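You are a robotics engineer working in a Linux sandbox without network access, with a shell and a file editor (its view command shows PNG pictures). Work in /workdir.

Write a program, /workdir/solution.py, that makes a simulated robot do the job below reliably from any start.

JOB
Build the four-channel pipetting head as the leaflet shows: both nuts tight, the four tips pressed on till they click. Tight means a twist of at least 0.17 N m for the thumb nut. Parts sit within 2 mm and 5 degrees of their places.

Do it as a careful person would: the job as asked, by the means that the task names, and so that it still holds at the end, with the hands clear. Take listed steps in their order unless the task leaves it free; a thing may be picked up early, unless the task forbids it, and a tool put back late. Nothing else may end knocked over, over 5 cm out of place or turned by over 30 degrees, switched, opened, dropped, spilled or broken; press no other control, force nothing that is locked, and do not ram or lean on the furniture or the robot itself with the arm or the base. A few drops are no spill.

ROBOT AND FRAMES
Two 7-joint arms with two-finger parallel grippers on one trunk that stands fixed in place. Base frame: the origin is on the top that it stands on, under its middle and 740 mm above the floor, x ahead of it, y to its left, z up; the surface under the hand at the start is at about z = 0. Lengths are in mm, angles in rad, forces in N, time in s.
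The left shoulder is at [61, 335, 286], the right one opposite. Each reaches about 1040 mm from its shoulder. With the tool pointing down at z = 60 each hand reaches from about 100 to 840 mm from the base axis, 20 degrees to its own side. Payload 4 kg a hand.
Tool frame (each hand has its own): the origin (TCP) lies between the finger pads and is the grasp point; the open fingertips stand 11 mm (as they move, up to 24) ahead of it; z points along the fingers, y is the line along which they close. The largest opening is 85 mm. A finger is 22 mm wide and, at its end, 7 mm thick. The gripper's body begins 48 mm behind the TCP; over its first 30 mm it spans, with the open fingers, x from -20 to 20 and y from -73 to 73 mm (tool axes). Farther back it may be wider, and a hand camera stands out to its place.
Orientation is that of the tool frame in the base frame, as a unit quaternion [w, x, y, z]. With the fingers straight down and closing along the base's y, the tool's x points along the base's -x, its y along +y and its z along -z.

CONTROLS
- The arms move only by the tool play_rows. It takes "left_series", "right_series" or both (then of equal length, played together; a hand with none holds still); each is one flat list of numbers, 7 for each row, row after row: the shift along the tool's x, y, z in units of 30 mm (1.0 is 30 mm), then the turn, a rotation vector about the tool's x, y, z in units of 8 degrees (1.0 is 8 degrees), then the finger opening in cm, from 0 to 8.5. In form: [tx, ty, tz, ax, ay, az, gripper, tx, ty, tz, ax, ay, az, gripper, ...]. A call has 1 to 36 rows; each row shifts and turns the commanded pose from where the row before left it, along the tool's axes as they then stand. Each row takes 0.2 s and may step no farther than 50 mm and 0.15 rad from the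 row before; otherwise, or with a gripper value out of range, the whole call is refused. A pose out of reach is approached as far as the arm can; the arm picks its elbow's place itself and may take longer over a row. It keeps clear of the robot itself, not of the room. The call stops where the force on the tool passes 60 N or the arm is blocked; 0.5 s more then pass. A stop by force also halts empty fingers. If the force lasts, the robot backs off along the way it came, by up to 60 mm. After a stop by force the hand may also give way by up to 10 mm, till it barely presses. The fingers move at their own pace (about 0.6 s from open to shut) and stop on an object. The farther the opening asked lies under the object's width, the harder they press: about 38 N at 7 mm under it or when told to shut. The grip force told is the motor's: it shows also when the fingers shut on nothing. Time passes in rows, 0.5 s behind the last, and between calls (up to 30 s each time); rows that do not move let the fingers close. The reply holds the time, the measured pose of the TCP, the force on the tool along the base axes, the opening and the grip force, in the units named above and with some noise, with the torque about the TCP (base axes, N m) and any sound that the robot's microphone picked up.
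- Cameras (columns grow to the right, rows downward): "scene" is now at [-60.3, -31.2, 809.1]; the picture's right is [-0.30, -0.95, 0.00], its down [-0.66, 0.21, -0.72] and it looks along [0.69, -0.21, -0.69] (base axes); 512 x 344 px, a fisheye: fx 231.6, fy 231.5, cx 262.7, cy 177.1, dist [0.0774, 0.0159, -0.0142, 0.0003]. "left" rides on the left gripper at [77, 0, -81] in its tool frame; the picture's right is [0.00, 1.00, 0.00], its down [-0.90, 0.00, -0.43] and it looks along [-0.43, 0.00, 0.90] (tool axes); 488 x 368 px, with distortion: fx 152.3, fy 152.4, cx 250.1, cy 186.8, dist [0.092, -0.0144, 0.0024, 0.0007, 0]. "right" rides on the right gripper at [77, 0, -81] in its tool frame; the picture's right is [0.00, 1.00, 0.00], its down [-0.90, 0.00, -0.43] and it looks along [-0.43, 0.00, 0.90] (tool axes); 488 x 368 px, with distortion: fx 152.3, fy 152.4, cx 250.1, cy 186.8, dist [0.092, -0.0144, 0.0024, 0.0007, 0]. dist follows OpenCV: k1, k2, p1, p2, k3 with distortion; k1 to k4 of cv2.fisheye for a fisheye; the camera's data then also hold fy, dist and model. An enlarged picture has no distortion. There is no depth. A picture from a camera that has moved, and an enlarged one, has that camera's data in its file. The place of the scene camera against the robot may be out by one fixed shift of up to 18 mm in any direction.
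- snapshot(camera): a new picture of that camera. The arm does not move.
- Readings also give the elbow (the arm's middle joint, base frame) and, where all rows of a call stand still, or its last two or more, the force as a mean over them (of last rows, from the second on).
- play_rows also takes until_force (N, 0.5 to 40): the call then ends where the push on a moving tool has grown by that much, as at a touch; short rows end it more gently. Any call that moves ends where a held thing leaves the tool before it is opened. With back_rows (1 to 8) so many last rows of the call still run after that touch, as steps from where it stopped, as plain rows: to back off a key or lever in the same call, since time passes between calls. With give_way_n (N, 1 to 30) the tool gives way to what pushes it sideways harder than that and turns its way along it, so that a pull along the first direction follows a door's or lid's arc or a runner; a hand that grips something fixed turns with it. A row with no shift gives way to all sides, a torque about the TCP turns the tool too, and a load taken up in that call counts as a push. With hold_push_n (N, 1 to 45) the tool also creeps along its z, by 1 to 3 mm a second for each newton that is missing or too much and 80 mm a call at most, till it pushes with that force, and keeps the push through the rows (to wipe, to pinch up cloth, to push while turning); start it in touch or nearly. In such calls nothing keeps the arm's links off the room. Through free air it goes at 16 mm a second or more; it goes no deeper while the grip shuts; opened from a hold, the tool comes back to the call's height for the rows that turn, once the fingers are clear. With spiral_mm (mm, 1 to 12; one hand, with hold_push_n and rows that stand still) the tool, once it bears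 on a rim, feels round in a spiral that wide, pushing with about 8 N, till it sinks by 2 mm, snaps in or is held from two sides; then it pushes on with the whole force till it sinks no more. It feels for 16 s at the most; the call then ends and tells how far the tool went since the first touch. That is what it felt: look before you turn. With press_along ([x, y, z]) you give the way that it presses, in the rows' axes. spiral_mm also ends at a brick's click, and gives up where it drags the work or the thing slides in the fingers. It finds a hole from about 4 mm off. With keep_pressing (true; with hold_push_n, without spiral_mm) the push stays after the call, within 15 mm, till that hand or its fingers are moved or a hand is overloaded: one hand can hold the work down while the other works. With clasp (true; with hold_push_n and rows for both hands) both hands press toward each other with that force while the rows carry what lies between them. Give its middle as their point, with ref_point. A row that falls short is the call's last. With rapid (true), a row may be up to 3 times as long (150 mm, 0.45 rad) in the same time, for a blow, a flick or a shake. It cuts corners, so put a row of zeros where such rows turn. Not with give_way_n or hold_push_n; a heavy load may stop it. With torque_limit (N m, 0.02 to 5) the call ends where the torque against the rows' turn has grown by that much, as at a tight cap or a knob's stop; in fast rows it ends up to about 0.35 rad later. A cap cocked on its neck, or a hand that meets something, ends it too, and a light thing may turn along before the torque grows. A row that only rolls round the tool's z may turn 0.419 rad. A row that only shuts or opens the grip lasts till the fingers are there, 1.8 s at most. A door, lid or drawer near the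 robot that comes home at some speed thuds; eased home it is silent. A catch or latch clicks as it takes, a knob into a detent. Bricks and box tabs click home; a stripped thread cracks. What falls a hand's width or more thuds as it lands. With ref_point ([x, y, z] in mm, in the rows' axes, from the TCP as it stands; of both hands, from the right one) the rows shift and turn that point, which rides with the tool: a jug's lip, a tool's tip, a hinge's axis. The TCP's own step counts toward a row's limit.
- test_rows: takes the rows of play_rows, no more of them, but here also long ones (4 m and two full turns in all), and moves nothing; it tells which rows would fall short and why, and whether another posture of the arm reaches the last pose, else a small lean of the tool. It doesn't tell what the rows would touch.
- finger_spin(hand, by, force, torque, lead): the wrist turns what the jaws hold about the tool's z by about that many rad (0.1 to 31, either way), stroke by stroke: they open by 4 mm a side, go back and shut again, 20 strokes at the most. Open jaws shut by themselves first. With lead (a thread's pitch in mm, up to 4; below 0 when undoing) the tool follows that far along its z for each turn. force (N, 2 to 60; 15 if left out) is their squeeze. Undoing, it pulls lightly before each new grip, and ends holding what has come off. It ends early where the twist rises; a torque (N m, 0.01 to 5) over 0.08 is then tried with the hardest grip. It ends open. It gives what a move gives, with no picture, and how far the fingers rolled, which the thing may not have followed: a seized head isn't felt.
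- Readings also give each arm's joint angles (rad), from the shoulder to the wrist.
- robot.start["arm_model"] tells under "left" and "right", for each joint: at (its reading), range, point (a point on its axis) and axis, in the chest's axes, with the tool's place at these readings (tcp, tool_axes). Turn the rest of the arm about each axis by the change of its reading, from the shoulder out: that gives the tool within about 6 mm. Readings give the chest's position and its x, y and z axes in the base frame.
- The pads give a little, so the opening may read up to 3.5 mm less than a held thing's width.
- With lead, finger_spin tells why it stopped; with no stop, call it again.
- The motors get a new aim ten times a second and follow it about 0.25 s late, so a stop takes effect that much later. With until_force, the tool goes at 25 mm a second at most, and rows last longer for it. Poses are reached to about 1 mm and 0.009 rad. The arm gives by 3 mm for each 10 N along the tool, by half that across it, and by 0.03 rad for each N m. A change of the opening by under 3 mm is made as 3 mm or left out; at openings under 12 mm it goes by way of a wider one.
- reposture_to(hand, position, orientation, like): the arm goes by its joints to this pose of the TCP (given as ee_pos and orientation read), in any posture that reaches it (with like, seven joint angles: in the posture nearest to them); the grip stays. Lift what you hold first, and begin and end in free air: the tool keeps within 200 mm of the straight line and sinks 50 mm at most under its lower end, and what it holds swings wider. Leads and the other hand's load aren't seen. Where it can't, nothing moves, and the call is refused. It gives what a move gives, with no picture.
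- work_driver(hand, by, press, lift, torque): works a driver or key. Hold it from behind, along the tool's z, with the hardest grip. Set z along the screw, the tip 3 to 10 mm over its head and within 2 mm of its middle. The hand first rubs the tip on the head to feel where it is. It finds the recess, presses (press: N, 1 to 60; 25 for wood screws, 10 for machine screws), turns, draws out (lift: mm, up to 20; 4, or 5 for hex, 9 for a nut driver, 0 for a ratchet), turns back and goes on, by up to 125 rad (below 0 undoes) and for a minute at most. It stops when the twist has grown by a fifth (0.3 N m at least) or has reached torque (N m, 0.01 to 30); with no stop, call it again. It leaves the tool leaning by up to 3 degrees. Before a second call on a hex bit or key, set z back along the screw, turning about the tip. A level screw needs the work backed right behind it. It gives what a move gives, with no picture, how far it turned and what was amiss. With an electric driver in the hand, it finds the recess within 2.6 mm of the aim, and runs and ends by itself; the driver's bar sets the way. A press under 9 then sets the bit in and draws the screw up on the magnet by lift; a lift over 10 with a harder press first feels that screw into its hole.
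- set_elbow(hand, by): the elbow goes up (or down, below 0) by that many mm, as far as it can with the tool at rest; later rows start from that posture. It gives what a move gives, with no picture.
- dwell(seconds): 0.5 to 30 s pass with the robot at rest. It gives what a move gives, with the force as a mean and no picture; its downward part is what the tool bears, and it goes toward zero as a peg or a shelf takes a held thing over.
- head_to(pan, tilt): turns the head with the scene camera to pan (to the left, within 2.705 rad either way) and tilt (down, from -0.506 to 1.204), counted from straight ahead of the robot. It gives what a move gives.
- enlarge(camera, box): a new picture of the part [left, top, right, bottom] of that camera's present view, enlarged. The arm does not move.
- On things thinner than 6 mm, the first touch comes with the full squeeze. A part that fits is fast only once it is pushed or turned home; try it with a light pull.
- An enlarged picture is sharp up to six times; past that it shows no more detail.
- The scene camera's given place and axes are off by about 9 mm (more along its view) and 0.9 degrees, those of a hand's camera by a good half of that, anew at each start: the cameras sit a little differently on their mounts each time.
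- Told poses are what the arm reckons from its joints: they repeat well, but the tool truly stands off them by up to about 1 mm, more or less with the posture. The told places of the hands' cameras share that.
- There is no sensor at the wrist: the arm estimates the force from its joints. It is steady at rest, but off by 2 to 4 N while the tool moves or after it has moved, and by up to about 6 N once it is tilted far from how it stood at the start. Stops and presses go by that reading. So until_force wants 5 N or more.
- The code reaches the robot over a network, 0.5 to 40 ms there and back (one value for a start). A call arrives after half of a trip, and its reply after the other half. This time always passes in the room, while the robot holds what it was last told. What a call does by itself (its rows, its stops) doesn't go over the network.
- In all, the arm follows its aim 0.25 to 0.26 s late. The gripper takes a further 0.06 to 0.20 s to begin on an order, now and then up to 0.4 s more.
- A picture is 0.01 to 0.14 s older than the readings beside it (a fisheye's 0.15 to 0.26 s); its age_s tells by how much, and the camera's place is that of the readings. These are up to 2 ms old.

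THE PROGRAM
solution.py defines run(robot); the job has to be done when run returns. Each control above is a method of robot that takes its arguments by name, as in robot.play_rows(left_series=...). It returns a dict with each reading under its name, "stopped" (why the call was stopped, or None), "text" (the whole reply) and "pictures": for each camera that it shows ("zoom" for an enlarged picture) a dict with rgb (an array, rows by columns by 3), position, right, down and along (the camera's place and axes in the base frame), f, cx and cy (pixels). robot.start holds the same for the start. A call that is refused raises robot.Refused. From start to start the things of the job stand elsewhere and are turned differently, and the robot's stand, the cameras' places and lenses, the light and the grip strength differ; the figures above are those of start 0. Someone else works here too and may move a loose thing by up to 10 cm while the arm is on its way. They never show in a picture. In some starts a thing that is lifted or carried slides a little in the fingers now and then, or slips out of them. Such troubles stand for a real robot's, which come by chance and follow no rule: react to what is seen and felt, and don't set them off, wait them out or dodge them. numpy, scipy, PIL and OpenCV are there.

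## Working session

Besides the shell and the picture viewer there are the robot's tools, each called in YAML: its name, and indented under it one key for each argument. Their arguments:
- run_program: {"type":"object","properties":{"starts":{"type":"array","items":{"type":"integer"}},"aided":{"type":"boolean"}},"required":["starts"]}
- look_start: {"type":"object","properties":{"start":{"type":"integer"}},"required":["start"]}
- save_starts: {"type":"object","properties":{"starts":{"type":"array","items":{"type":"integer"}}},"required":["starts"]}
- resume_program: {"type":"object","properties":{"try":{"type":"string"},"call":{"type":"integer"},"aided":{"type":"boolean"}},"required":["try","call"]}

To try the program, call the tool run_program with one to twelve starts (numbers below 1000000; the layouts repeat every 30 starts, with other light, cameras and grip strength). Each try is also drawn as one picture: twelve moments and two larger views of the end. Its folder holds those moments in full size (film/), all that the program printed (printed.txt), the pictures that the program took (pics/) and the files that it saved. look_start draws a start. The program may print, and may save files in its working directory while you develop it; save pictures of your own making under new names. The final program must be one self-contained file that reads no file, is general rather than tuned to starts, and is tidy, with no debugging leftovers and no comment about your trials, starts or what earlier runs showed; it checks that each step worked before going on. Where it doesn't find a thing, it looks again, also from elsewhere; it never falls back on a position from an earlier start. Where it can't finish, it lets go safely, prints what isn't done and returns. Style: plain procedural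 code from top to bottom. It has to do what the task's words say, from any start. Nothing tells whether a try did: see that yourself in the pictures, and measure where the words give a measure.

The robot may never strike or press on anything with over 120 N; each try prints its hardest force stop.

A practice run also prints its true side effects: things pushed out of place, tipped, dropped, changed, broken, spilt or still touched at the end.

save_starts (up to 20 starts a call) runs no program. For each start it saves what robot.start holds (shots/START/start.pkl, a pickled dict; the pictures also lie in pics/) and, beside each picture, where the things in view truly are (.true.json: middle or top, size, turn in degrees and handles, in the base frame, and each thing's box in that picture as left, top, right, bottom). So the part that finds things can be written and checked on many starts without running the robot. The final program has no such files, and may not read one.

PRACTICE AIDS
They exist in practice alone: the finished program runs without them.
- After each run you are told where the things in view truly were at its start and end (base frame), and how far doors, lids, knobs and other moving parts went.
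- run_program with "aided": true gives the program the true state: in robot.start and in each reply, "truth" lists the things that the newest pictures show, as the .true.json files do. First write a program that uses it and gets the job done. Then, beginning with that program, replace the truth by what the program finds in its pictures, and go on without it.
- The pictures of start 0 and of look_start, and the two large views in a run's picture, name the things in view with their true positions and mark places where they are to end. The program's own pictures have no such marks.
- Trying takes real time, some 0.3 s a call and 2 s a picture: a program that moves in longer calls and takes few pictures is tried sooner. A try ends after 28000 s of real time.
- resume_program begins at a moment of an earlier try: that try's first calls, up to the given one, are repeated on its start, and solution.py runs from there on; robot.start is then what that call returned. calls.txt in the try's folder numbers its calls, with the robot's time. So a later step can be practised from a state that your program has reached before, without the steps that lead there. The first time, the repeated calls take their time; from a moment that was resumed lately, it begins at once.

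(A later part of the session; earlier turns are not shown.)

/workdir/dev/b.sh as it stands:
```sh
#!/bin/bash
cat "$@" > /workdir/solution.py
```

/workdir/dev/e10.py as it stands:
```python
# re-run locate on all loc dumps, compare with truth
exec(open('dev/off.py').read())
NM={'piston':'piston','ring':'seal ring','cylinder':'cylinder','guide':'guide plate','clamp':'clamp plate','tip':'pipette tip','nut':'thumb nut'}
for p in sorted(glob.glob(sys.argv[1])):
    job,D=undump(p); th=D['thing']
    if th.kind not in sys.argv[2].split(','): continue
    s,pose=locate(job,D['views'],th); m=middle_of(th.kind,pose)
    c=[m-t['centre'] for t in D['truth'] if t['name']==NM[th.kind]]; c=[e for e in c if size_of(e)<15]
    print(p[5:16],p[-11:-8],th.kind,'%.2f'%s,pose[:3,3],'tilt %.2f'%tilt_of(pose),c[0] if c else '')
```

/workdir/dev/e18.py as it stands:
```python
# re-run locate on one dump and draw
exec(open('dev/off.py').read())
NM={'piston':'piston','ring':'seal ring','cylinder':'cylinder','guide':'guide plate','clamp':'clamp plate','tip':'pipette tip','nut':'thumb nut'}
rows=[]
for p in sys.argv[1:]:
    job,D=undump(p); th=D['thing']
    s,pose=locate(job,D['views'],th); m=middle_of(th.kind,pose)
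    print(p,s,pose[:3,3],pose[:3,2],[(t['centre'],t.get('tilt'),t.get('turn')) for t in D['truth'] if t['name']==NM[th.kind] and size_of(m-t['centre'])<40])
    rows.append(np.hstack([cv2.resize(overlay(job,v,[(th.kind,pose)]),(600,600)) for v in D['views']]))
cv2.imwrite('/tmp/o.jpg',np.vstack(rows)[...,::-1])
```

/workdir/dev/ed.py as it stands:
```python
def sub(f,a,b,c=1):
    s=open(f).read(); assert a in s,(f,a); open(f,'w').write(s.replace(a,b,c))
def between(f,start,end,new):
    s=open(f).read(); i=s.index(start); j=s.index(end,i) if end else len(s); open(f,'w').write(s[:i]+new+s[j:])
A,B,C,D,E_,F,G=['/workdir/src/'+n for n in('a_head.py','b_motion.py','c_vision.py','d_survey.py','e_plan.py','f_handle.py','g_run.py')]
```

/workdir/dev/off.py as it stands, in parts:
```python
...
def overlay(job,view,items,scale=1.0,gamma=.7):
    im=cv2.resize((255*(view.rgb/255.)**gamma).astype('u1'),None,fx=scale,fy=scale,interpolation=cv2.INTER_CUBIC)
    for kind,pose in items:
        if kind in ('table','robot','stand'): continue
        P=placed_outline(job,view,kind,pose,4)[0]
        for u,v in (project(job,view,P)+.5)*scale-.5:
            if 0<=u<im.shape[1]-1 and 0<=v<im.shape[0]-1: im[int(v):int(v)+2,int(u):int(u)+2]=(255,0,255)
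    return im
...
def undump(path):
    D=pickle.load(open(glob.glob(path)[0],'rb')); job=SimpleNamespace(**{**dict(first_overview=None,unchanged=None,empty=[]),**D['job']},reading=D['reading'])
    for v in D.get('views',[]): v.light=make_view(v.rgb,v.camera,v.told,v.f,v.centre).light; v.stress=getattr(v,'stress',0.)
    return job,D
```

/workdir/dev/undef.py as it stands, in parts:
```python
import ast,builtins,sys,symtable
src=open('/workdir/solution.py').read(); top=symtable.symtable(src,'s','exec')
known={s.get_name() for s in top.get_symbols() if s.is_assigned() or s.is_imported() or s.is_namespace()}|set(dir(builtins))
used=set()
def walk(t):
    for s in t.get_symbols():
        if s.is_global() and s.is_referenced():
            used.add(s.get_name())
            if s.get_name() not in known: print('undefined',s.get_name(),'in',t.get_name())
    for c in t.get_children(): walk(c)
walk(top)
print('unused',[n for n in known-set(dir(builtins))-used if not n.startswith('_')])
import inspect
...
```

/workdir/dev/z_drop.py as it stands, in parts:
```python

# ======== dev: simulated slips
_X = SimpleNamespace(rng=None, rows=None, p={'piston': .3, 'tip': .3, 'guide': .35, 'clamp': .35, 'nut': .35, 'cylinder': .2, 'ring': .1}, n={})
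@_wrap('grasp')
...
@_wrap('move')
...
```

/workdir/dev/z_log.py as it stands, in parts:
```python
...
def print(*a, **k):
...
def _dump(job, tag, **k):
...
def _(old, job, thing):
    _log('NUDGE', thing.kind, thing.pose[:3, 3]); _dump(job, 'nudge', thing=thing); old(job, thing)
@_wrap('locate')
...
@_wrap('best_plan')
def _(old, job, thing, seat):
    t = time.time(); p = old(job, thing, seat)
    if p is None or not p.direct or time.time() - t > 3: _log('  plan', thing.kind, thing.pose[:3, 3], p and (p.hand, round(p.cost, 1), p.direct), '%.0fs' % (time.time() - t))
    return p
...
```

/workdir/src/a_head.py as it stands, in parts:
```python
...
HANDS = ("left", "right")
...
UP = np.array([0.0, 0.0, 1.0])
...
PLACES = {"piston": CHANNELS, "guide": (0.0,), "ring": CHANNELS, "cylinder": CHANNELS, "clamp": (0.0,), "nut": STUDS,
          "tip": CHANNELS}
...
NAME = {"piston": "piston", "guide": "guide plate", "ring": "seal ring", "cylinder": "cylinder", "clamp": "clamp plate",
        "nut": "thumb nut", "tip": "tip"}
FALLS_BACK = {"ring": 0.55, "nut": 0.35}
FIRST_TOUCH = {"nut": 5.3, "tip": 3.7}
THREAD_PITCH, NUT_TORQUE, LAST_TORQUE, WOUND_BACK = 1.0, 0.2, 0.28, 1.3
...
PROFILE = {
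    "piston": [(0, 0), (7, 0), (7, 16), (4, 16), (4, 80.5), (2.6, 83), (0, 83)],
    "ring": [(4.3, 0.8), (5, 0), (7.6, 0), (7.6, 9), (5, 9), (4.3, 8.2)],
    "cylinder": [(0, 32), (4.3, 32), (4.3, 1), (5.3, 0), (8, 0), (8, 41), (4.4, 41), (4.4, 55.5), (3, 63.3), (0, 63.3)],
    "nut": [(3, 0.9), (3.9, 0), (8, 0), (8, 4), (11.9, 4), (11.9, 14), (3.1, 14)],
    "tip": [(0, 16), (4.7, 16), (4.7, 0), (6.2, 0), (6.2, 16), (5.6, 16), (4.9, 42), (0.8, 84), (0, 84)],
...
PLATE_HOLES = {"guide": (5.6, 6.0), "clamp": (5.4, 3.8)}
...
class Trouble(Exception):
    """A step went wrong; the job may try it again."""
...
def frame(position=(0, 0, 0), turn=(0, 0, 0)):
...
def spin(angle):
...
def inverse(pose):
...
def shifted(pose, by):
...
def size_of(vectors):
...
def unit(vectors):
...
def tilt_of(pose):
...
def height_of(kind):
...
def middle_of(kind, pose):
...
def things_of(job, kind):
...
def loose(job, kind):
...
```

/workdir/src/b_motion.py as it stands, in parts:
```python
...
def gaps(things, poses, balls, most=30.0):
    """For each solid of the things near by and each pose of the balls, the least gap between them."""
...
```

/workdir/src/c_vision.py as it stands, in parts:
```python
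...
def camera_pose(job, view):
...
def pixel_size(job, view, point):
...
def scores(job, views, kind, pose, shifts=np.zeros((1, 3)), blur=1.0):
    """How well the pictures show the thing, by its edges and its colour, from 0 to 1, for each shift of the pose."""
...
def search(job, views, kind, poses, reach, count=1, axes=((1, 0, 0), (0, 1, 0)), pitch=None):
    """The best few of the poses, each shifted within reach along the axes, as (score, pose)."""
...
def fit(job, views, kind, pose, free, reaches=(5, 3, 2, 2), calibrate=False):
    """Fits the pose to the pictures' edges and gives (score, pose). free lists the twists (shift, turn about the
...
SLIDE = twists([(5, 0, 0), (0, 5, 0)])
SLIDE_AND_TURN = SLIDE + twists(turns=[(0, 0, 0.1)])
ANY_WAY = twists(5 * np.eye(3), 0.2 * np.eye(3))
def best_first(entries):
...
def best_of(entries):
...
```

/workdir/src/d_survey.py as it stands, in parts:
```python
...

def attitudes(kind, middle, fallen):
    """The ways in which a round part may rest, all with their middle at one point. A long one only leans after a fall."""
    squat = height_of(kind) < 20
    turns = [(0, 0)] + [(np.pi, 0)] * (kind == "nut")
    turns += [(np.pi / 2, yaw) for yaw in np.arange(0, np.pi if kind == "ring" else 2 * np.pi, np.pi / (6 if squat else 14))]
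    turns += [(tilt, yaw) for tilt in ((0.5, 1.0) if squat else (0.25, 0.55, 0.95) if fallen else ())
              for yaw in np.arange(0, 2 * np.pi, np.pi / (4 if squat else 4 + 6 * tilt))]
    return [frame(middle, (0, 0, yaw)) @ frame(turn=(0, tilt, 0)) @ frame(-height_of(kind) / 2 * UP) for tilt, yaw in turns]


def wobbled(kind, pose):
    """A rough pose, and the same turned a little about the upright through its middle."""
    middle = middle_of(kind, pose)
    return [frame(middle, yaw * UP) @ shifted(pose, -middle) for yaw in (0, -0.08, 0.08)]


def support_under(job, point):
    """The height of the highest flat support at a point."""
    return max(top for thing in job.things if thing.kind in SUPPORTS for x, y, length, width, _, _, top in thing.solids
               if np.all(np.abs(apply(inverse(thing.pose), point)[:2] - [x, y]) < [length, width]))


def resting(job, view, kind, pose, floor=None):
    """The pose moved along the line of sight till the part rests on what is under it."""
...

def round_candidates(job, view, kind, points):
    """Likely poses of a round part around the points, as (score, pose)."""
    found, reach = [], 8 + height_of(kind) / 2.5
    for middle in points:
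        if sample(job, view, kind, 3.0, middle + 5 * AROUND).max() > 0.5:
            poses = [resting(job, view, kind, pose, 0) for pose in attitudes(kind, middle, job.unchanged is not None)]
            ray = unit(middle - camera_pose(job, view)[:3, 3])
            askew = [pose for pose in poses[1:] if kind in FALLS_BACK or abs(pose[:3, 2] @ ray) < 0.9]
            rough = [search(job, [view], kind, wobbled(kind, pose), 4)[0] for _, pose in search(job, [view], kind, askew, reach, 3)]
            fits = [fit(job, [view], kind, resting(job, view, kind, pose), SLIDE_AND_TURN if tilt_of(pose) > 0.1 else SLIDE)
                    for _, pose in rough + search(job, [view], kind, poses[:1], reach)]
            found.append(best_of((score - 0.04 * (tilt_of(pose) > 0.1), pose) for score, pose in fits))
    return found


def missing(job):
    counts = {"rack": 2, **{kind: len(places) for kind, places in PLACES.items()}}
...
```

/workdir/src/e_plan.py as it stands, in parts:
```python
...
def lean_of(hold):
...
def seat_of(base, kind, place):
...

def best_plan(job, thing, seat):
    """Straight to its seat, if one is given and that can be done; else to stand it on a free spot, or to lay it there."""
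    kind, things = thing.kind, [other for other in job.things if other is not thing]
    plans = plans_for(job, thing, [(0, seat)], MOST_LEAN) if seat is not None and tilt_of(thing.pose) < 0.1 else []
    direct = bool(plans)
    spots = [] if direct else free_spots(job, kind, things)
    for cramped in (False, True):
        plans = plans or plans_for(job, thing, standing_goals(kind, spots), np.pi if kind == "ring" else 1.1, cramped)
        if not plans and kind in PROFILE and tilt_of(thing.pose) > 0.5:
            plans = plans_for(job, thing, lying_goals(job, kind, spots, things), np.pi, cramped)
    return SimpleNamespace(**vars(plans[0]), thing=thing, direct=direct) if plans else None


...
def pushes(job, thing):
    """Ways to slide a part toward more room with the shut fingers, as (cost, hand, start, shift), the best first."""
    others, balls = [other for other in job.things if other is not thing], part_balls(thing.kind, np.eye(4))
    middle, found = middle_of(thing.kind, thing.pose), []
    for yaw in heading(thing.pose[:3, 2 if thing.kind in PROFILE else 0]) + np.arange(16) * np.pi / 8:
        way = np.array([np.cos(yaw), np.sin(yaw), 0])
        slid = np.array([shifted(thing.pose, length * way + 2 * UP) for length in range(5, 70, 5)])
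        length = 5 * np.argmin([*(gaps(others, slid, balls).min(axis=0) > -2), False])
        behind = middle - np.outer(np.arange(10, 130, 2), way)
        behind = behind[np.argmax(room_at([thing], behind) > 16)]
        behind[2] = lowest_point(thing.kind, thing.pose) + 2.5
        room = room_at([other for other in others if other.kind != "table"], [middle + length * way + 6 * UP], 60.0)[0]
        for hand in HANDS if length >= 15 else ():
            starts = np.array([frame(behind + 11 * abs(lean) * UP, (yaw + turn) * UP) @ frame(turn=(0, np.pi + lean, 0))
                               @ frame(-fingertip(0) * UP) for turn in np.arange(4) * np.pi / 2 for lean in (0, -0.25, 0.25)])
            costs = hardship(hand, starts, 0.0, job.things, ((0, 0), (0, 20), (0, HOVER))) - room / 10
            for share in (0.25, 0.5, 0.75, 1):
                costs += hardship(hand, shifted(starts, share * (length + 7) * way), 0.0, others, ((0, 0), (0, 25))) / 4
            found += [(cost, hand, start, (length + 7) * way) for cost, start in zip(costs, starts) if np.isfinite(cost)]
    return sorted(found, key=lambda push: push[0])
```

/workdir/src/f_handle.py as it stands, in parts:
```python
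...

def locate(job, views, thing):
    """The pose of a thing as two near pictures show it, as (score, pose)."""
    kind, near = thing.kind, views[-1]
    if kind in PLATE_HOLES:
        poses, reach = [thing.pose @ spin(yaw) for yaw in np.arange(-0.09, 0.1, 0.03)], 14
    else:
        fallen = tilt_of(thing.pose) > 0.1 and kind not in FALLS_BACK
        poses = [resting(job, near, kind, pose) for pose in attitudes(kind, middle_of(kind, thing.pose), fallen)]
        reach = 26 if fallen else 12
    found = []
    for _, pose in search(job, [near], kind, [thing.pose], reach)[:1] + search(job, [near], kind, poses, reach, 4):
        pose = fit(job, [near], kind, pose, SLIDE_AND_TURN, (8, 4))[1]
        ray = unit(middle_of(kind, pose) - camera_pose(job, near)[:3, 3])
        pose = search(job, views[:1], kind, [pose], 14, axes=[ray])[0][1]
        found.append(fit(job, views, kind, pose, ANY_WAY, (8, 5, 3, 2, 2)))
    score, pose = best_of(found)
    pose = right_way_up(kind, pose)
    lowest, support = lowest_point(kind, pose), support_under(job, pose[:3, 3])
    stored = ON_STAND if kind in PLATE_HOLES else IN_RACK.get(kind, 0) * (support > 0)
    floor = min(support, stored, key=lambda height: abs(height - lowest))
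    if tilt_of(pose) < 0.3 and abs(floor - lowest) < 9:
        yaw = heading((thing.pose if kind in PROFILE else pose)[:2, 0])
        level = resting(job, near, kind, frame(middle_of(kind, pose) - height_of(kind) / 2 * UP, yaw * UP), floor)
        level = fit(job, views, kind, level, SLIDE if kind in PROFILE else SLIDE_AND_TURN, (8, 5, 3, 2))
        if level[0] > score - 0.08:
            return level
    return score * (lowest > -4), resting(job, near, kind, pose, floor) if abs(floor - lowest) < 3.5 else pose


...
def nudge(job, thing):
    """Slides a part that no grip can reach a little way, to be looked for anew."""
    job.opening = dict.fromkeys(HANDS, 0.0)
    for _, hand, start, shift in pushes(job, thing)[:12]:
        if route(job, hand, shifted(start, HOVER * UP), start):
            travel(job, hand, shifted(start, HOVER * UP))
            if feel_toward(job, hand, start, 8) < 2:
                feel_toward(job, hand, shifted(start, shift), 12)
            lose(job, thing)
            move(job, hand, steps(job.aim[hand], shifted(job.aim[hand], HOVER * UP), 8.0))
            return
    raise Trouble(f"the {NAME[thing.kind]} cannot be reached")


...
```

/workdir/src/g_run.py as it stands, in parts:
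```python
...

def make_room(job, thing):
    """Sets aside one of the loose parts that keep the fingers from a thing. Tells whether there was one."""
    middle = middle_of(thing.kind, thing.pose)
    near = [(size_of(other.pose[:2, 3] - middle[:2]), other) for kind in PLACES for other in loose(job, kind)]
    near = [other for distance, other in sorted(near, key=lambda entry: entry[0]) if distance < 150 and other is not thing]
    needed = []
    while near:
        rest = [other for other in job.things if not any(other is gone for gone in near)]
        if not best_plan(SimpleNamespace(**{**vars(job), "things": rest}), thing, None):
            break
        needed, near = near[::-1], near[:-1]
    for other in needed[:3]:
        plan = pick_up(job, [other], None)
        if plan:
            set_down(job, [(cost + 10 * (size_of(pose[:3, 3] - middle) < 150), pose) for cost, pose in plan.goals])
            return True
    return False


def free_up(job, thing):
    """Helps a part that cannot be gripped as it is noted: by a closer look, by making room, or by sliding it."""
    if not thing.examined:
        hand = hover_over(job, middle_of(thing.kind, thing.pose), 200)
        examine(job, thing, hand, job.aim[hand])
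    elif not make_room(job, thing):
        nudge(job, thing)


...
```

View /tmp/o.jpg

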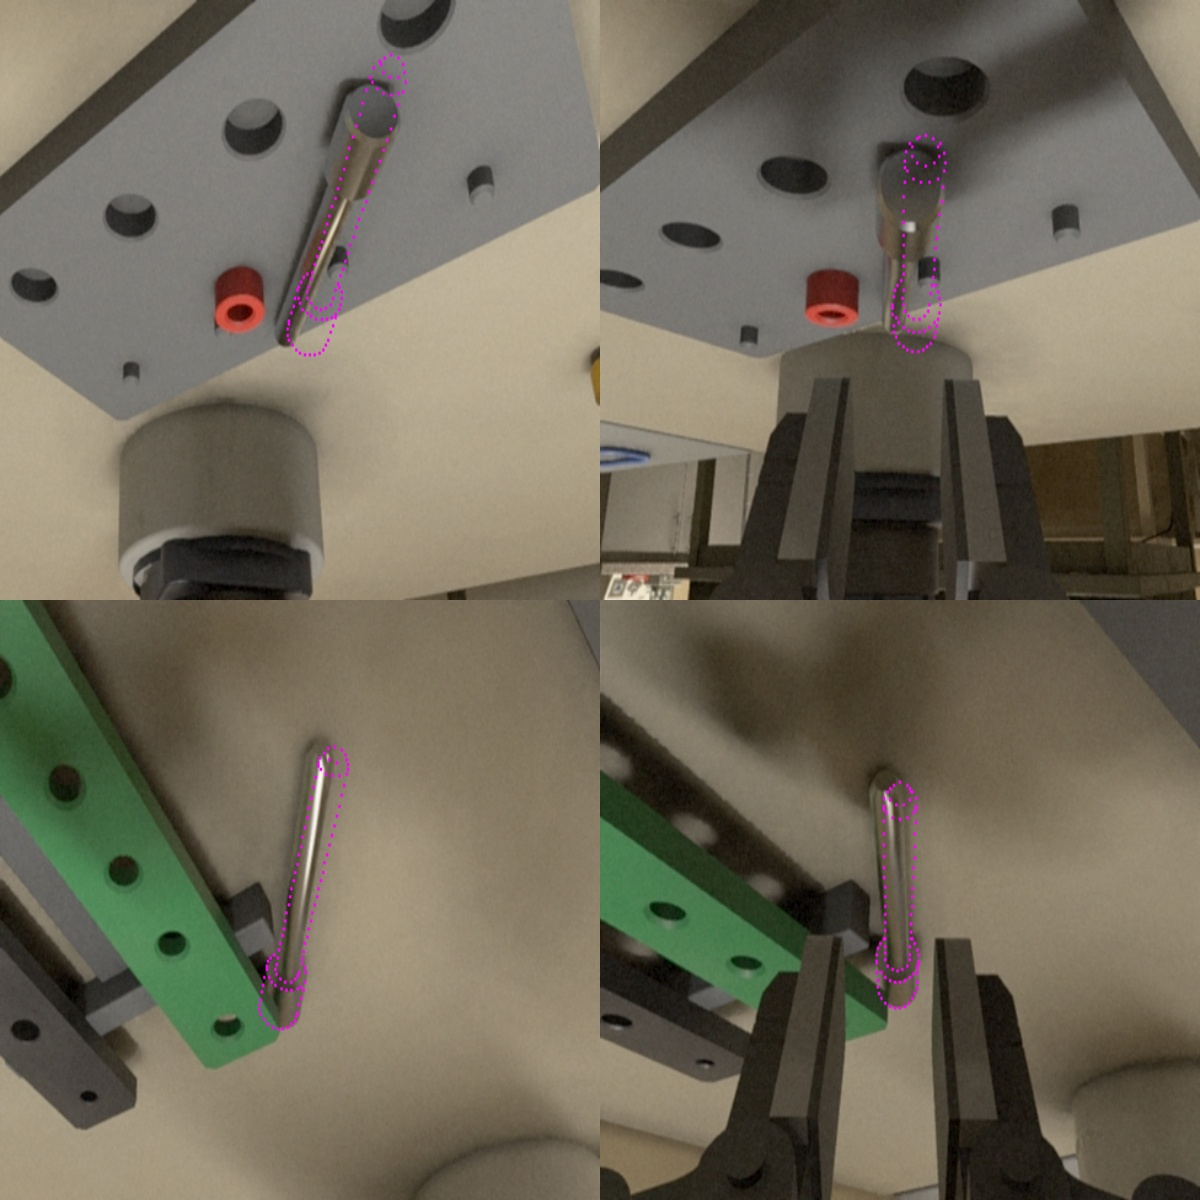

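```bash
cd /workdir && python3 - <<'E'
exec(open('dev/ed.py').read())
sub(A,'FIRST_TOUCH = {','LYING_TILT = {"piston": 1.617, "tip": 1.62}\nFIRST_TOUCH = {')
between(D,'def attitudes','def wobbled','''def attitudes(kind, middle, fallen):
    """The ways in which a round part may rest, all with their middle at one point. A long one only leans after a fall."""
    squat = kind in FALLS_BACK
    turns = [(0, 0)] + [(np.pi, 0)] * (kind == "nut")
    turns += [(LYING_TILT.get(kind, np.pi / 2), yaw)
              for yaw in np.arange(0, np.pi if kind == "ring" else 2 * np.pi, np.pi / (6 if squat else 14))]
    turns += [(tilt, yaw) for tilt in ((0.5, 1.0) if squat else (0.25, 0.55, 0.95) if fallen else ())
              for yaw in np.arange(0, 2 * np.pi, np.pi / (4 if squat else 4 + 6 * tilt))]
    return [frame(middle, (0, 0, yaw)) @ frame(turn=(0, tilt, 0)) @ frame(-height_of(kind) / 2 * UP) for tilt, yaw in turns]


''')
between(D,'def wobbled','def support_under','''def likely_poses(job, view, kind, poses, reach, count):
    """The best few of these rough poses of a round part, each shifted within reach and turned a little about the upright."""
    found = []
    for _, pose in search(job, [view], kind, poses, reach, 2 * count):
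        middle = middle_of(kind, pose)
        found += search(job, [view], kind, [frame(middle, yaw * UP) @ shifted(pose, -middle) for yaw in (0, -0.08, 0.08)], 4,
                        pitch=max(1.0, pixel_size(job, view, middle)))
    return [pose for _, pose in best_first(found)[:count]]


''')
between(D,'            rough = [search(job, [view], kind, wobbled','    return found\n\n\ndef missing','''            rough = likely_poses(job, view, kind, askew, reach, 3) + [search(job, [view], kind, poses[:1], reach)[0][1]]
            fits = [fit(job, [view], kind, resting(job, view, kind, pose), SLIDE_AND_TURN if tilt_of(pose) > 0.1 else SLIDE)
                    for pose in rough]
            found.append(best_of((score - unlikeliness(kind, pose), pose) for score, pose in fits))
''')
sub(D,'def round_candidates','''def unlikeliness(kind, pose):
    """Parts mostly stand, and long ones rather lie than lean."""
    return 0.04 * (tilt_of(pose) > 0.1) + 0.05 * (kind not in FALLS_BACK and 0.1 < tilt_of(pose) < 1.3)


def round_candidates''')
between(F,'    if kind in PLATE_HOLES:\n        poses, reach','        pose = fit(job, [near]','''    if kind in PLATE_HOLES:
        turned = [thing.pose @ spin(yaw) for yaw in np.arange(-0.09, 0.1, 0.03)]
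        poses = [pose for _, pose in search(job, [near], kind, turned, 14, 4)]
    else:
        fallen = has_fallen(thing)
        poses = [resting(job, near, kind, pose) for pose in attitudes(kind, middle_of(kind, thing.pose), fallen)]
        poses = likely_poses(job, near, kind, poses, 26 if fallen else 12, 6 if fallen else 4)
    found = []
    for pose in [search(job, [near], kind, [thing.pose], 12)[0][1], *poses]:
''')
sub(F,'def locate(','''def has_fallen(thing):
    """Whether this is a long round part that does not stand."""
    return thing.kind in PROFILE and thing.kind not in FALLS_BACK and tilt_of(thing.pose) > 0.1


def locate(''')
E
time python3 dev/e10.py 'runs/028_start4[79]/dbg/*_loc.pkl' piston 2>&1 | tail -70
```

```text
028_start47 017 piston 0.62 [179.32  43.98   4.  ] tilt 0.00 [ 0.32 -0.02 -0.5 ]
028_start47 019 piston 0.60 [146.96  70.81   4.  ] tilt 0.00 [-0.04 -0.19 -0.5 ]
028_start47 022 piston 0.58 [114.68  97.94   4.  ] tilt 0.00 [-0.32 -0.06 -0.5 ]
028_start47 025 piston 0.64 [211.6   17.23   4.  ] tilt 0.00 [-0.4   0.23 -0.5 ]
028_start47 028 piston 0.39 [202.69 210.6    7.68] tilt 1.61 [ 0.08  0.2  -0.1 ]
028_start47 031 piston 0.37 [202.31 209.5    8.36] tilt 1.62 [-0.07 -0.86  0.18]
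028_start47 034 piston 0.51 [ 547.   -471.04    0.  ] tilt 0.00 [ 0.   -0.04 -0.5 ]
028_start47 037 piston 0.21 [123.56  27.98  15.19] tilt 1.59 
028_start47 042 piston 0.19 [161.22   7.46  23.81] tilt 1.62 
028_start47 045 piston 0.21 [124.65  28.19  15.36] tilt 1.58 
028_start47 048 piston 0.20 [123.73  27.94  15.36] tilt 1.59 
028_start47 051 piston 0.20 [123.02  27.5   15.18] tilt 1.57 
028_start47 054 piston 0.21 [126.27  28.7   16.45] tilt 1.62 
028_start47 057 piston 0.20 [124.    27.61  15.42] tilt 1.59 
028_start47 062 piston 0.20 [113.66  25.88  11.53] tilt 1.60 
028_start47 065 piston 0.20 [136.92  30.02  19.47] tilt 1.60 
028_start47 068 piston 0.19 [155.8    5.43  21.94] tilt 1.64 
028_start49 004 piston 0.66 [266.84 285.57   4.  ] tilt 0.00 [-0.16 -0.43 -0.5 ]
028_start49 006 piston 0.64 [259.99 327.08   4.  ] tilt 0.00 [-0.01  0.08 -0.5 ]
028_start49 009 piston 0.64 [273.54 243.95   4.  ] tilt 0.00 [ 0.54 -0.05 -0.5 ]
028_start49 011 piston 0.55 [280.56 202.8    4.  ] tilt 0.00 [ 0.56 -0.2  -0.5 ]
028_start49 014 piston 0.59 [279.88  45.95  20.1 ] tilt 0.00 [-0.14 -0.04 -0.4 ]
028_start49 017 piston 0.54 [274.7  226.27  12.  ] tilt 0.00 [ 0.7  -0.73 -0.5 ]
real	0m13.759s
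user	0m13.866s
sys	0m0.092s
```

```bash
cd /workdir && cat > /tmp/t.py <<'E'
exec(open('dev/off.py').read())
job,D=undump('runs/028_start47/dbg/042_loc.pkl'); th=D['thing']; print(th.pose)
V=D['views']
best=[]
for yaw in np.arange(np.pi-0.1,np.pi+0.5,0.03):
    p=frame((156,15,17.5),(0,0,yaw))@frame(turn=(0,1.617,0))@frame(-41.5*UP)
    best.append((scores(job,V,'piston',p,blur=2.)[0],yaw,p))
best.sort(key=lambda e:-e[0]); print([(round(b[0],2),round(b[1],2)) for b in best[:5]])
s,p=fit(job,V,'piston',best[0][2],ANY_WAY,(8,5,3,2,2)); print(s,middle_of('piston',p),[scores(job,[v],'piston',p)[0] for v in V])
cv2.imwrite('/tmp/o.jpg',np.hstack([cv2.resize(overlay(job,v,[('piston',p)]),(600,600)) for v in V])[...,::-1])
E
python3 /tmp/t.py
```

```text
[[ 0.   -0.18  0.98 96.55]
 [ 0.    0.98  0.18  4.49]
 [-1.    0.    0.   19.  ]
 [ 0.    0.    0.    1.  ]]
[(np.float64(0.37), np.float64(3.25)), (np.float64(0.37), np.float64(3.28)), (np.float64(0.32), np.float64(3.22)), (np.float64(0.31), np.float64(3.31)), (np.float64(0.26), np.float64(3.19))]
0.43647298961255354 [153.61  14.9   17.02] [np.float64(0.5837652194173266), np.float64(0.28918075980778046)]
```

View /tmp/o.jpg

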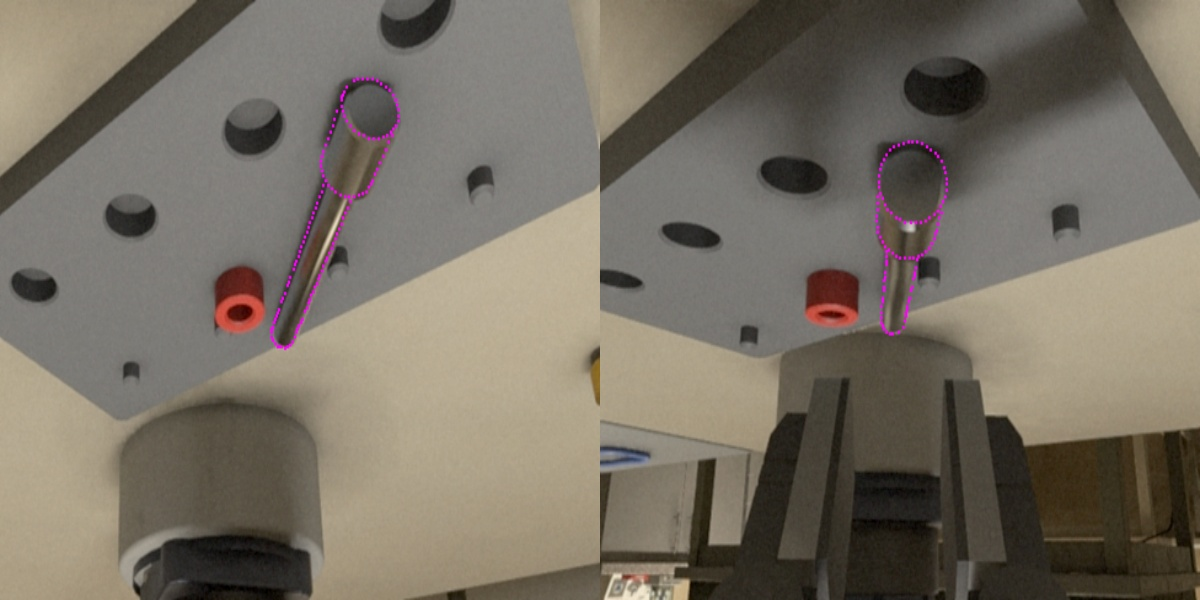

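```bash
cd /workdir && python3 - <<'E'
exec(open('dev/ed.py').read())
between(F,'def locate(','    score, pose = best_of(found)','''def guesses(job, view, thing):
    """The poses of a thing, near the noted one, that match one picture best."""
    kind = thing.kind
    if kind in PLATE_HOLES:
        turned = [thing.pose @ spin(yaw) for yaw in np.arange(-0.09, 0.1, 0.03)]
        return [pose for _, pose in search(job, [view], kind, turned, 14, 4)]
    poses = [resting(job, view, kind, pose) for pose in attitudes(kind, middle_of(kind, thing.pose), has_fallen(thing))]
    return [search(job, [view], kind, [thing.pose], 12)[0][1],
            *likely_poses(job, view, kind, poses, 26 if has_fallen(thing) else 12, 4)]


def locate(job, views, thing):
    """The pose of a thing as two pictures show it, the second from nearer by, as (score, pose)."""
    kind, near, found = thing.kind, views[1], []
    for view, other in (views[::-1], views) if has_fallen(thing) else (views[::-1],):
        for pose in guesses(job, view, thing):
            pose = fit(job, [view], kind, pose, SLIDE_AND_TURN, (8, 4))[1]
            ray = unit(middle_of(kind, pose) - camera_pose(job, view)[:3, 3])
            pose = search(job, [other], kind, [pose], 14, axes=[ray])[0][1]
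            found.append(fit(job, views, kind, pose, ANY_WAY, (8, 5, 3, 2, 2)))
''')
E
time python3 dev/e10.py 'runs/028_start4[79]/dbg/*_loc.pkl' piston 2>&1 | tail -70
```

```text
028_start47 017 piston 0.62 [179.32  43.98   4.  ] tilt 0.00 [ 0.32 -0.02 -0.5 ]
028_start47 019 piston 0.60 [146.96  70.81   4.  ] tilt 0.00 [-0.04 -0.19 -0.5 ]
028_start47 022 piston 0.58 [114.68  97.94   4.  ] tilt 0.00 [-0.32 -0.06 -0.5 ]
028_start47 025 piston 0.64 [211.6   17.23   4.  ] tilt 0.00 [-0.4   0.23 -0.5 ]
028_start47 028 piston 0.39 [202.69 210.6    7.68] tilt 1.61 [ 0.08  0.2  -0.1 ]
028_start47 031 piston 0.37 [202.19 209.19   8.59] tilt 1.63 [-0.09 -1.16  0.29]
028_start47 034 piston 0.51 [ 547.   -471.04    0.  ] tilt 0.00 [ 0.   -0.04 -0.5 ]
028_start47 037 piston 0.45 [198.55  20.42  20.97] tilt 1.63 [1.39 0.72 0.48]
028_start47 042 piston 0.45 [197.8   20.24  20.72] tilt 1.63 [0.64 0.52 0.36]
028_start47 045 piston 0.47 [197.27  20.03  20.6 ] tilt 1.63 [0.14 0.   0.3 ]
028_start47 048 piston 0.48 [196.67  20.02  20.67] tilt 1.63 [-0.46  0.02  0.33]
028_start47 051 piston 0.48 [197.29  19.96  20.73] tilt 1.63 [0.14 0.06 0.36]
028_start47 054 piston 0.45 [196.68  19.87  20.56] tilt 1.63 [-0.42 -0.43  0.28]
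028_start47 057 piston 0.44 [195.82  19.86  20.09] tilt 1.62 [-1.29 -0.43  0.04]
028_start47 062 piston 0.47 [198.7   20.27  21.09] tilt 1.63 [1.53 0.75 0.54]
028_start47 065 piston 0.46 [196.89  19.99  20.7 ] tilt 1.63 [-0.24 -0.01  0.34]
028_start47 068 piston 0.46 [197.57  20.17  20.61] tilt 1.63 [0.39 0.56 0.3 ]
028_start49 004 piston 0.66 [266.84 285.57   4.  ] tilt 0.00 [-0.16 -0.43 -0.5 ]
028_start49 006 piston 0.64 [259.99 327.08   4.  ] tilt 0.00 [-0.01  0.08 -0.5 ]
028_start49 009 piston 0.64 [273.54 243.95   4.  ] tilt 0.00 [ 0.54 -0.05 -0.5 ]
028_start49 011 piston 0.55 [280.56 202.8    4.  ] tilt 0.00 [ 0.56 -0.2  -0.5 ]
028_start49 014 piston 0.59 [279.88  45.95  20.1 ] tilt 0.00 [-0.14 -0.04 -0.4 ]
028_start49 017 piston 0.54 [274.7  226.27  12.  ] tilt 0.00 [ 0.7  -0.73 -0.5 ]
real	0m20.279s
user	0m20.310s
sys	0m0.172s
```

```bash
cd /workdir && (time python3 dev/e10.py 'runs/022_start*/dbg/*_loc.pkl' piston,ring,cylinder,nut,tip,guide,clamp > /tmp/r22.txt 2>&1) & cd /workdir && (time python3 dev/e10.py 'runs/028_start*/dbg/*_loc.pkl' ring,cylinder,nut,tip,guide,clamp > /tmp/r28.txt 2>&1); wait; python3 - <<'E'
import re,numpy as np
for f in('/tmp/r22.txt','/tmp/r28.txt'):
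    n=0
    for l in open(f):
        n+=1
        m=re.findall(r'\[([^\]]*)\]',l); s=float(l.split()[3]) if len(l.split())>3 else 0
        e=np.array(m[1].split(),float) if len(m)>1 else None
        if e is None or np.abs(e).max()>1.8 or s<0.36: print(l.rstrip())
    print(f,n)
E
```

```text
022_start31 064 nut 0.62 [498.7  -77.02   0.  ] tilt 0.00
022_start33 046 nut 0.65 [488.09 -93.47   0.  ] tilt 0.00
022_start33 049 nut 0.59 [ 227.51 -148.1     0.  ] tilt 0.00
022_start33 058 tip 0.55 [ 255.25 -344.33   12.  ] tilt 0.00
022_start33 062 tip 0.44 [ 236.94 -382.38   12.  ] tilt 0.00
022_start34 053 nut 0.64 [ 152.12 -134.97    0.  ] tilt 0.00
022_start34 056 nut 0.67 [127.33 -44.44   0.  ] tilt 0.00
022_start34 062 tip 0.58 [ 311.04 -297.93   12.  ] tilt 0.00
022_start34 070 tip 0.62 [ 314.55 -339.73   12.  ] tilt 0.00
022_start35 048 nut 0.80 [436.85  75.22   0.  ] tilt 0.00
022_start35 051 nut 0.73 [218.     1.18   0.  ] tilt 0.00
022_start35 054 tip 0.62 [ 387.62 -229.83   12.  ] tilt 0.00
022_start35 060 tip 0.60 [ 381.47 -271.05   12.  ] tilt 0.00
022_start38 048 nut 0.68 [ 337.02 -234.63    0.  ] tilt 0.00
022_start40 056 nut 0.75 [ 199.27 -186.98    0.  ] tilt 0.00
022_start40 059 nut 0.62 [ 214.54 -355.52    0.  ] tilt 0.00
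022_start40 062 tip 0.52 [ 341.73 -405.47   12.  ] tilt 0.00
022_start40 069 tip 0.57 [ 344.91 -363.44   12.  ] tilt 0.00
022_start40 083 tip 0.50 [ 478.99 -522.12    0.  ] tilt 0.00
/tmp/r22.txt 167
028_start42 059 nut 0.76 [429.52 -92.38   0.  ] tilt 0.00
028_start42 062 nut 0.71 [ 394.88 -337.62    0.  ] tilt 0.00
028_start42 065 tip 0.59 [ 272.74 -329.12   12.  ] tilt 0.00
028_start42 071 tip 0.62 [ 257.38 -289.99   12.  ] tilt 0.00
028_start42 076 tip 0.76 [ 271.46 -241.93   18.43] tilt 1.59
028_start43 059 nut 0.74 [446.54  34.45   0.  ] tilt 0.00
028_start43 062 nut 0.66 [164.22 -29.34   0.  ] tilt 0.00
028_start43 067 tip 0.60 [ 340.3  -336.28   12.  ] tilt 0.00
028_start49 056 nut 0.68 [350.6  -53.78   0.  ] tilt 0.00
028_start49 059 nut 0.65 [  75.38 -171.41    0.  ] tilt 0.00
028_start49 069 tip 0.51 [ 301.84 -304.46   12.  ] tilt 0.00
028_start49 072 tip 0.59 [ 292.87 -345.78   12.  ] tilt 0.00
/tmp/r28.txt 88
real	0m34.899s
user	0m33.645s
sys	0m0.184s

real	1m2.808s
user	1m0.705s
sys	0m0.236s
```

```bash
cd /workdir && cat > dev/e19.py <<'E'
# plan on loc dumps
exec(open('dev/off.py').read())
for p in sys.argv[1:]:
    job,D=undump(p); th=D['thing']
    for t in job.things: t.examined=True
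    s,pose=locate(job,D['views'],th); th.pose=pose
    job.barred={h:[] for h in HANDS}
    print(p,th.kind,'%.2f'%s,pose[:3,3],pose[:3,2],any(th is t for t in job.things))
    t=time.time(); seat=seat_of(things_of(job,'base')[0].pose,th.kind,PLACES[th.kind][0]); plan=best_plan(job,th,seat)
    if plan:
        h=inverse(plan.grasp)@th.pose
        print('  plan',plan.hand,'%.1f'%plan.cost,plan.direct,'hold',h[:3,3],'lean %.2f tilt %.2f'%(lean_of(h),np.pi-tilt_of(plan.grasp)),'goal tilt %.2f'%tilt_of(plan.goals[0][1]),'%.0fs'%(time.time()-t))
    else: print('  no plan','%.0fs'%(time.time()-t))
    t=time.time(); ps=pushes(job,th); print('  pushes',len(ps),'%.0fs'%(time.time()-t),[(round(c,1),h,s[:3,3],d) for c,h,s,d in ps[:2]],flush=True)
E
ls runs/028_start39/dbg/*loc.pkl runs/028_start46/dbg/*loc.pkl | tr '\n' ' '; python3 dev/e19.py runs/028_start39/dbg/020_loc.pkl runs/028_start46/dbg/030_loc.pkl runs/028_start42/dbg/076_loc.pkl runs/028_start43/dbg/082_loc.pkl runs/028_start47/dbg/042_loc.pkl runs/028_start47/dbg/028_loc.pkl
```

```text
runs/028_start39/dbg/004_loc.pkl runs/028_start39/dbg/007_loc.pkl runs/028_start39/dbg/010_loc.pkl runs/028_start39/dbg/013_loc.pkl runs/028_start39/dbg/016_loc.pkl runs/028_start39/dbg/018_loc.pkl runs/028_start39/dbg/020_loc.pkl runs/028_start46/dbg/012_loc.pkl runs/028_start46/dbg/015_loc.pkl runs/028_start46/dbg/018_loc.pkl runs/028_start46/dbg/021_loc.pkl runs/028_start46/dbg/023_loc.pkl runs/028_start46/dbg/025_loc.pkl runs/028_start46/dbg/028_loc.pkl runs/028_start46/dbg/030_loc.pkl runs/028_start39/dbg/020_loc.pkl guide 0.68 [354.08 -56.88   5.53] [-0.35  0.03  0.94] True
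  no plan 5s
  pushes 0 0s []
runs/028_start46/dbg/030_loc.pkl guide 0.73 [340.79 110.25   0.  ] [0. 0. 1.] True
  plan right 2.6 False hold [24.  -0.  24.2] lean -0.00 tilt 0.00 goal tilt 0.00 2s
  pushes 28 0s [(np.float64(-0.5), 'right', array([341.15, 220.25,  26.7 ]), array([ -0.12, -37.  ,   0.  ])), (np.float64(-0.4), 'left', array([347.14, 220.23,  28.7 ]), array([ -0.12, -37.  ,   0.  ]))]
runs/028_start42/dbg/076_loc.pkl tip 0.76 [ 271.46 -241.93   18.43] [-0.52 -0.85 -0.02] True
  plan left 4.9 False hold [-4.   0.  22.2] lean -1.57 tilt 0.02 goal tilt 1.57 13s
  pushes 6 0s [(np.float64(-0.0), 'left', array([ 294.82, -244.84,   38.64]), array([-25.9 , -18.79,   0.  ])), (np.float64(0.3), 'left', array([ 289.98, -248.36,   40.64]), array([-25.9 , -18.79,   0.  ]))]
runs/028_start43/dbg/082_loc.pkl tip 0.72 [ 317.23 -233.94   18.88] [-0.93 -0.36 -0.03] True
  plan left 4.7 False hold [10.9   0.   22.21] lean 1.57 tilt 0.03 goal tilt 1.57 14s
  pushes 10 0s [(np.float64(-0.3), 'left', array([ 236.33, -280.67,   40.7 ]), array([19.53, 18.64,  0.  ])), (np.float64(0.0), 'left', array([ 244.8 , -280.86,   40.7 ]), array([19.53, 18.64,  0.  ]))]
runs/028_start47/dbg/042_loc.pkl piston 0.45 [197.8   20.24  20.72] [-0.99 -0.11 -0.06] True
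  plan right 5.3 False hold [32.5   0.   22.23] lean 1.57 tilt 0.06 goal tilt 1.57 15s
  pushes 6 0s [(np.float64(2.1), 'left', array([208.84,  -5.63,  40.7 ]), array([-25.96,   7.42,   0.  ])), (np.float64(3.1), 'right', array([204.73,   1.77,  40.7 ]), array([-25.96,   7.42,   0.  ]))]
runs/028_start47/dbg/028_loc.pkl piston 0.39 [202.69 210.6    7.68] [ 0.06 -1.   -0.04] True
  plan left 6.1 False hold [-50.25   0.    55.04] lean -1.05 tilt 0.56 goal tilt 0.00 1s
  pushes 10 0s [(np.float64(1.0), 'right', array([181.66, 120.18,  28.7 ]), array([ 8.88, 25.5 ,  0.  ])), (np.float64(1.1), 'right', array([187.32, 118.21,  26.7 ]), array([ 8.88, 25.5 ,  0.  ]))]
```

```bash
cd /workdir && python3 dev/e18.py runs/028_start39/dbg/020_loc.pkl runs/028_start46/dbg/030_loc.pkl
```

```text
runs/028_start39/dbg/020_loc.pkl 0.6821435923588896 [354.08 -56.88   5.53] [-0.35  0.03  0.94] [([353.0, -57.0, 9.0], 20, None)]
runs/028_start46/dbg/030_loc.pkl 0.7300151286642164 [340.79 110.25   0.  ] [0. 0. 1.] [([341.0, 111.0, 4.0], 0, None)]
```

View /tmp/o.jpg

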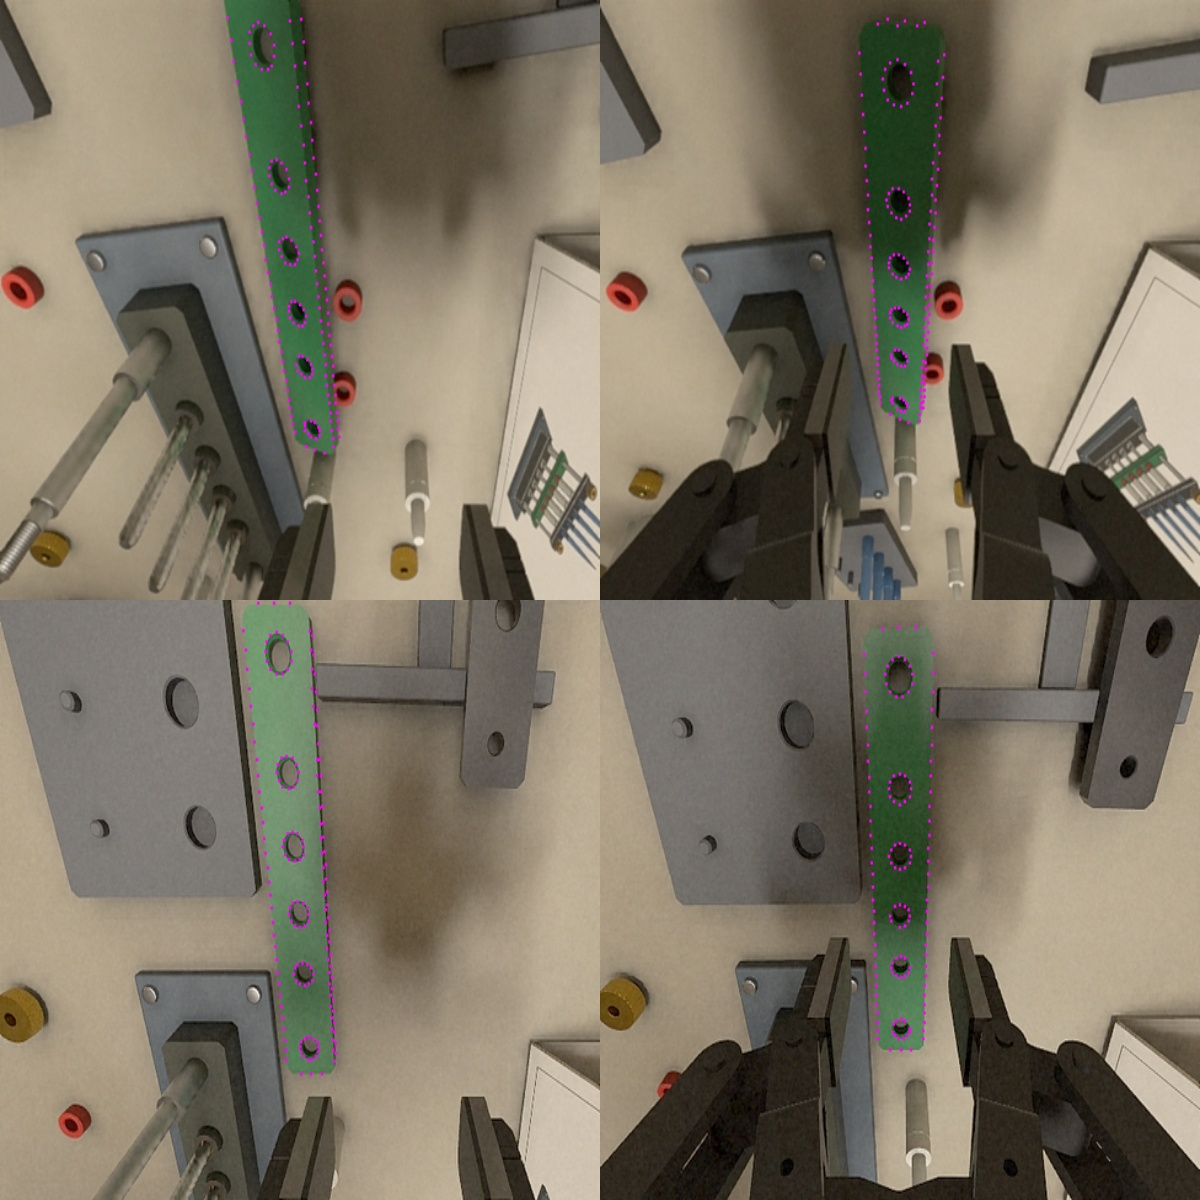

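```bash
cd /workdir && python3 - <<'E'
exec(open('dev/ed.py').read())
sub(E_,'def best_plan(job, thing, seat):','def best_plan(job, thing, seat=None):')
sub(G,'''def make_room(job, thing):
    """Sets aside one of the loose parts that keep the fingers from a thing. Tells whether there was one."""''','''def make_room(job, thing, planner):
    """Sets aside one of the loose parts that keep the planner from finding a way at a thing. Tells whether there was one."""''')
sub(G,'''        if not best_plan(SimpleNamespace(**{**vars(job), "things": rest}), thing, None):''','''        if not planner(SimpleNamespace(**{**vars(job), "things": rest}), thing):''')
sub(G,'''    elif not make_room(job, thing):
        nudge(job, thing)
''','''    elif not (make_room(job, thing, best_plan) or nudge(job, thing) or make_room(job, thing, pushes)):
        raise Trouble(f"the {NAME[thing.kind]} cannot be reached")
''')
sub(F,'''"""Slides a part that no grip can reach a little way, to be looked for anew."""''','''"""Slides a part that no grip can reach a little way, to be looked for anew. Tells whether it could."""''')
sub(F,'''            return
    raise Trouble(f"the {NAME[thing.kind]} cannot be reached")''','''            return True
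    return False''')
sub('dev/z_log.py',"_dump(job, 'nudge', thing=thing); old(job, thing)","_dump(job, 'nudge', thing=thing); return old(job, thing)")
sub('dev/z_log.py',"def _(old, job, thing, seat):\n    t = time.time()","def _(old, job, thing, seat=None):\n    t = time.time()")
sub('dev/z_drop.py',"'piston': .3, 'tip': .3, 'guide': .35, 'clamp': .35, 'nut': .35","'piston': .2, 'tip': .3, 'guide': .3, 'clamp': .3, 'nut': .3")
E
cat > /tmp/t.py <<'E'
exec(open('dev/off.py').read())
job,D=undump('runs/028_start39/dbg/020_loc.pkl'); th=D['thing']; th.pose=locate(job,D['views'],th)[1]
middle=middle_of(th.kind,th.pose)
near = [(size_of(other.pose[:2, 3] - middle[:2]), other) for kind in PLACES for other in loose(job, kind)]
near = [other for distance, other in sorted(near, key=lambda entry: entry[0]) if distance < 150 and other is not th]
print([(o.kind,o.pose[:3,3]) for o in near])
while near:
    rest = [other for other in job.things if not any(other is gone for gone in near)]
    j=SimpleNamespace(**{**vars(job), "things": rest}); t=time.time()
    print(len(near),bool(best_plan(j,th)),len(pushes(j,th)),time.time()-t); near=near[:-1]
E
python3 /tmp/t.py; cat dev/z_smoke.py | head -30
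```

```text
[('ring', array([378.87, -70.93,   0.  ])), ('ring', array([ 360.69, -112.4 ,    0.  ])), ('cylinder', array([ 344.52, -161.73,   -0.  ])), ('cylinder', array([ 410.99, -165.86,   -0.  ]))]
4 False 92 5.293599605560303
3 False 86 5.1403021812438965
2 False 24 5.188195705413818
1 False 15 5.257052898406982
_S = [0]
@_wrap('fit_part')
def _(old, job, kind, place):
    _S[0] += 1
    if _S[0] > 2: raise Trouble('smoke')
    old(job, kind, place)
```

```bash
cd /workdir && python3 - <<'E'
exec(open('dev/ed.py').read())
sub(E_,'''    middle, found = middle_of(thing.kind, thing.pose), []
''','''    firm = [other for other in others if other.kind not in FALLS_BACK or not other.seen_by]
    middle, found = middle_of(thing.kind, thing.pose), []
''')
sub(E_,'gaps(others, slid, balls)','gaps(firm, slid, balls)')
E
python3 dev/e19.py runs/028_start39/dbg/020_loc.pkl; dev/b.sh src/*.py dev/z_log.py dev/z_smoke.py && python3 dev/undef.py
```

```text
runs/028_start39/dbg/020_loc.pkl guide 0.68 [354.08 -56.88   5.53] [-0.35  0.03  0.94] True
  no plan 5s
  pushes 0 0s []
unused ['run']
```

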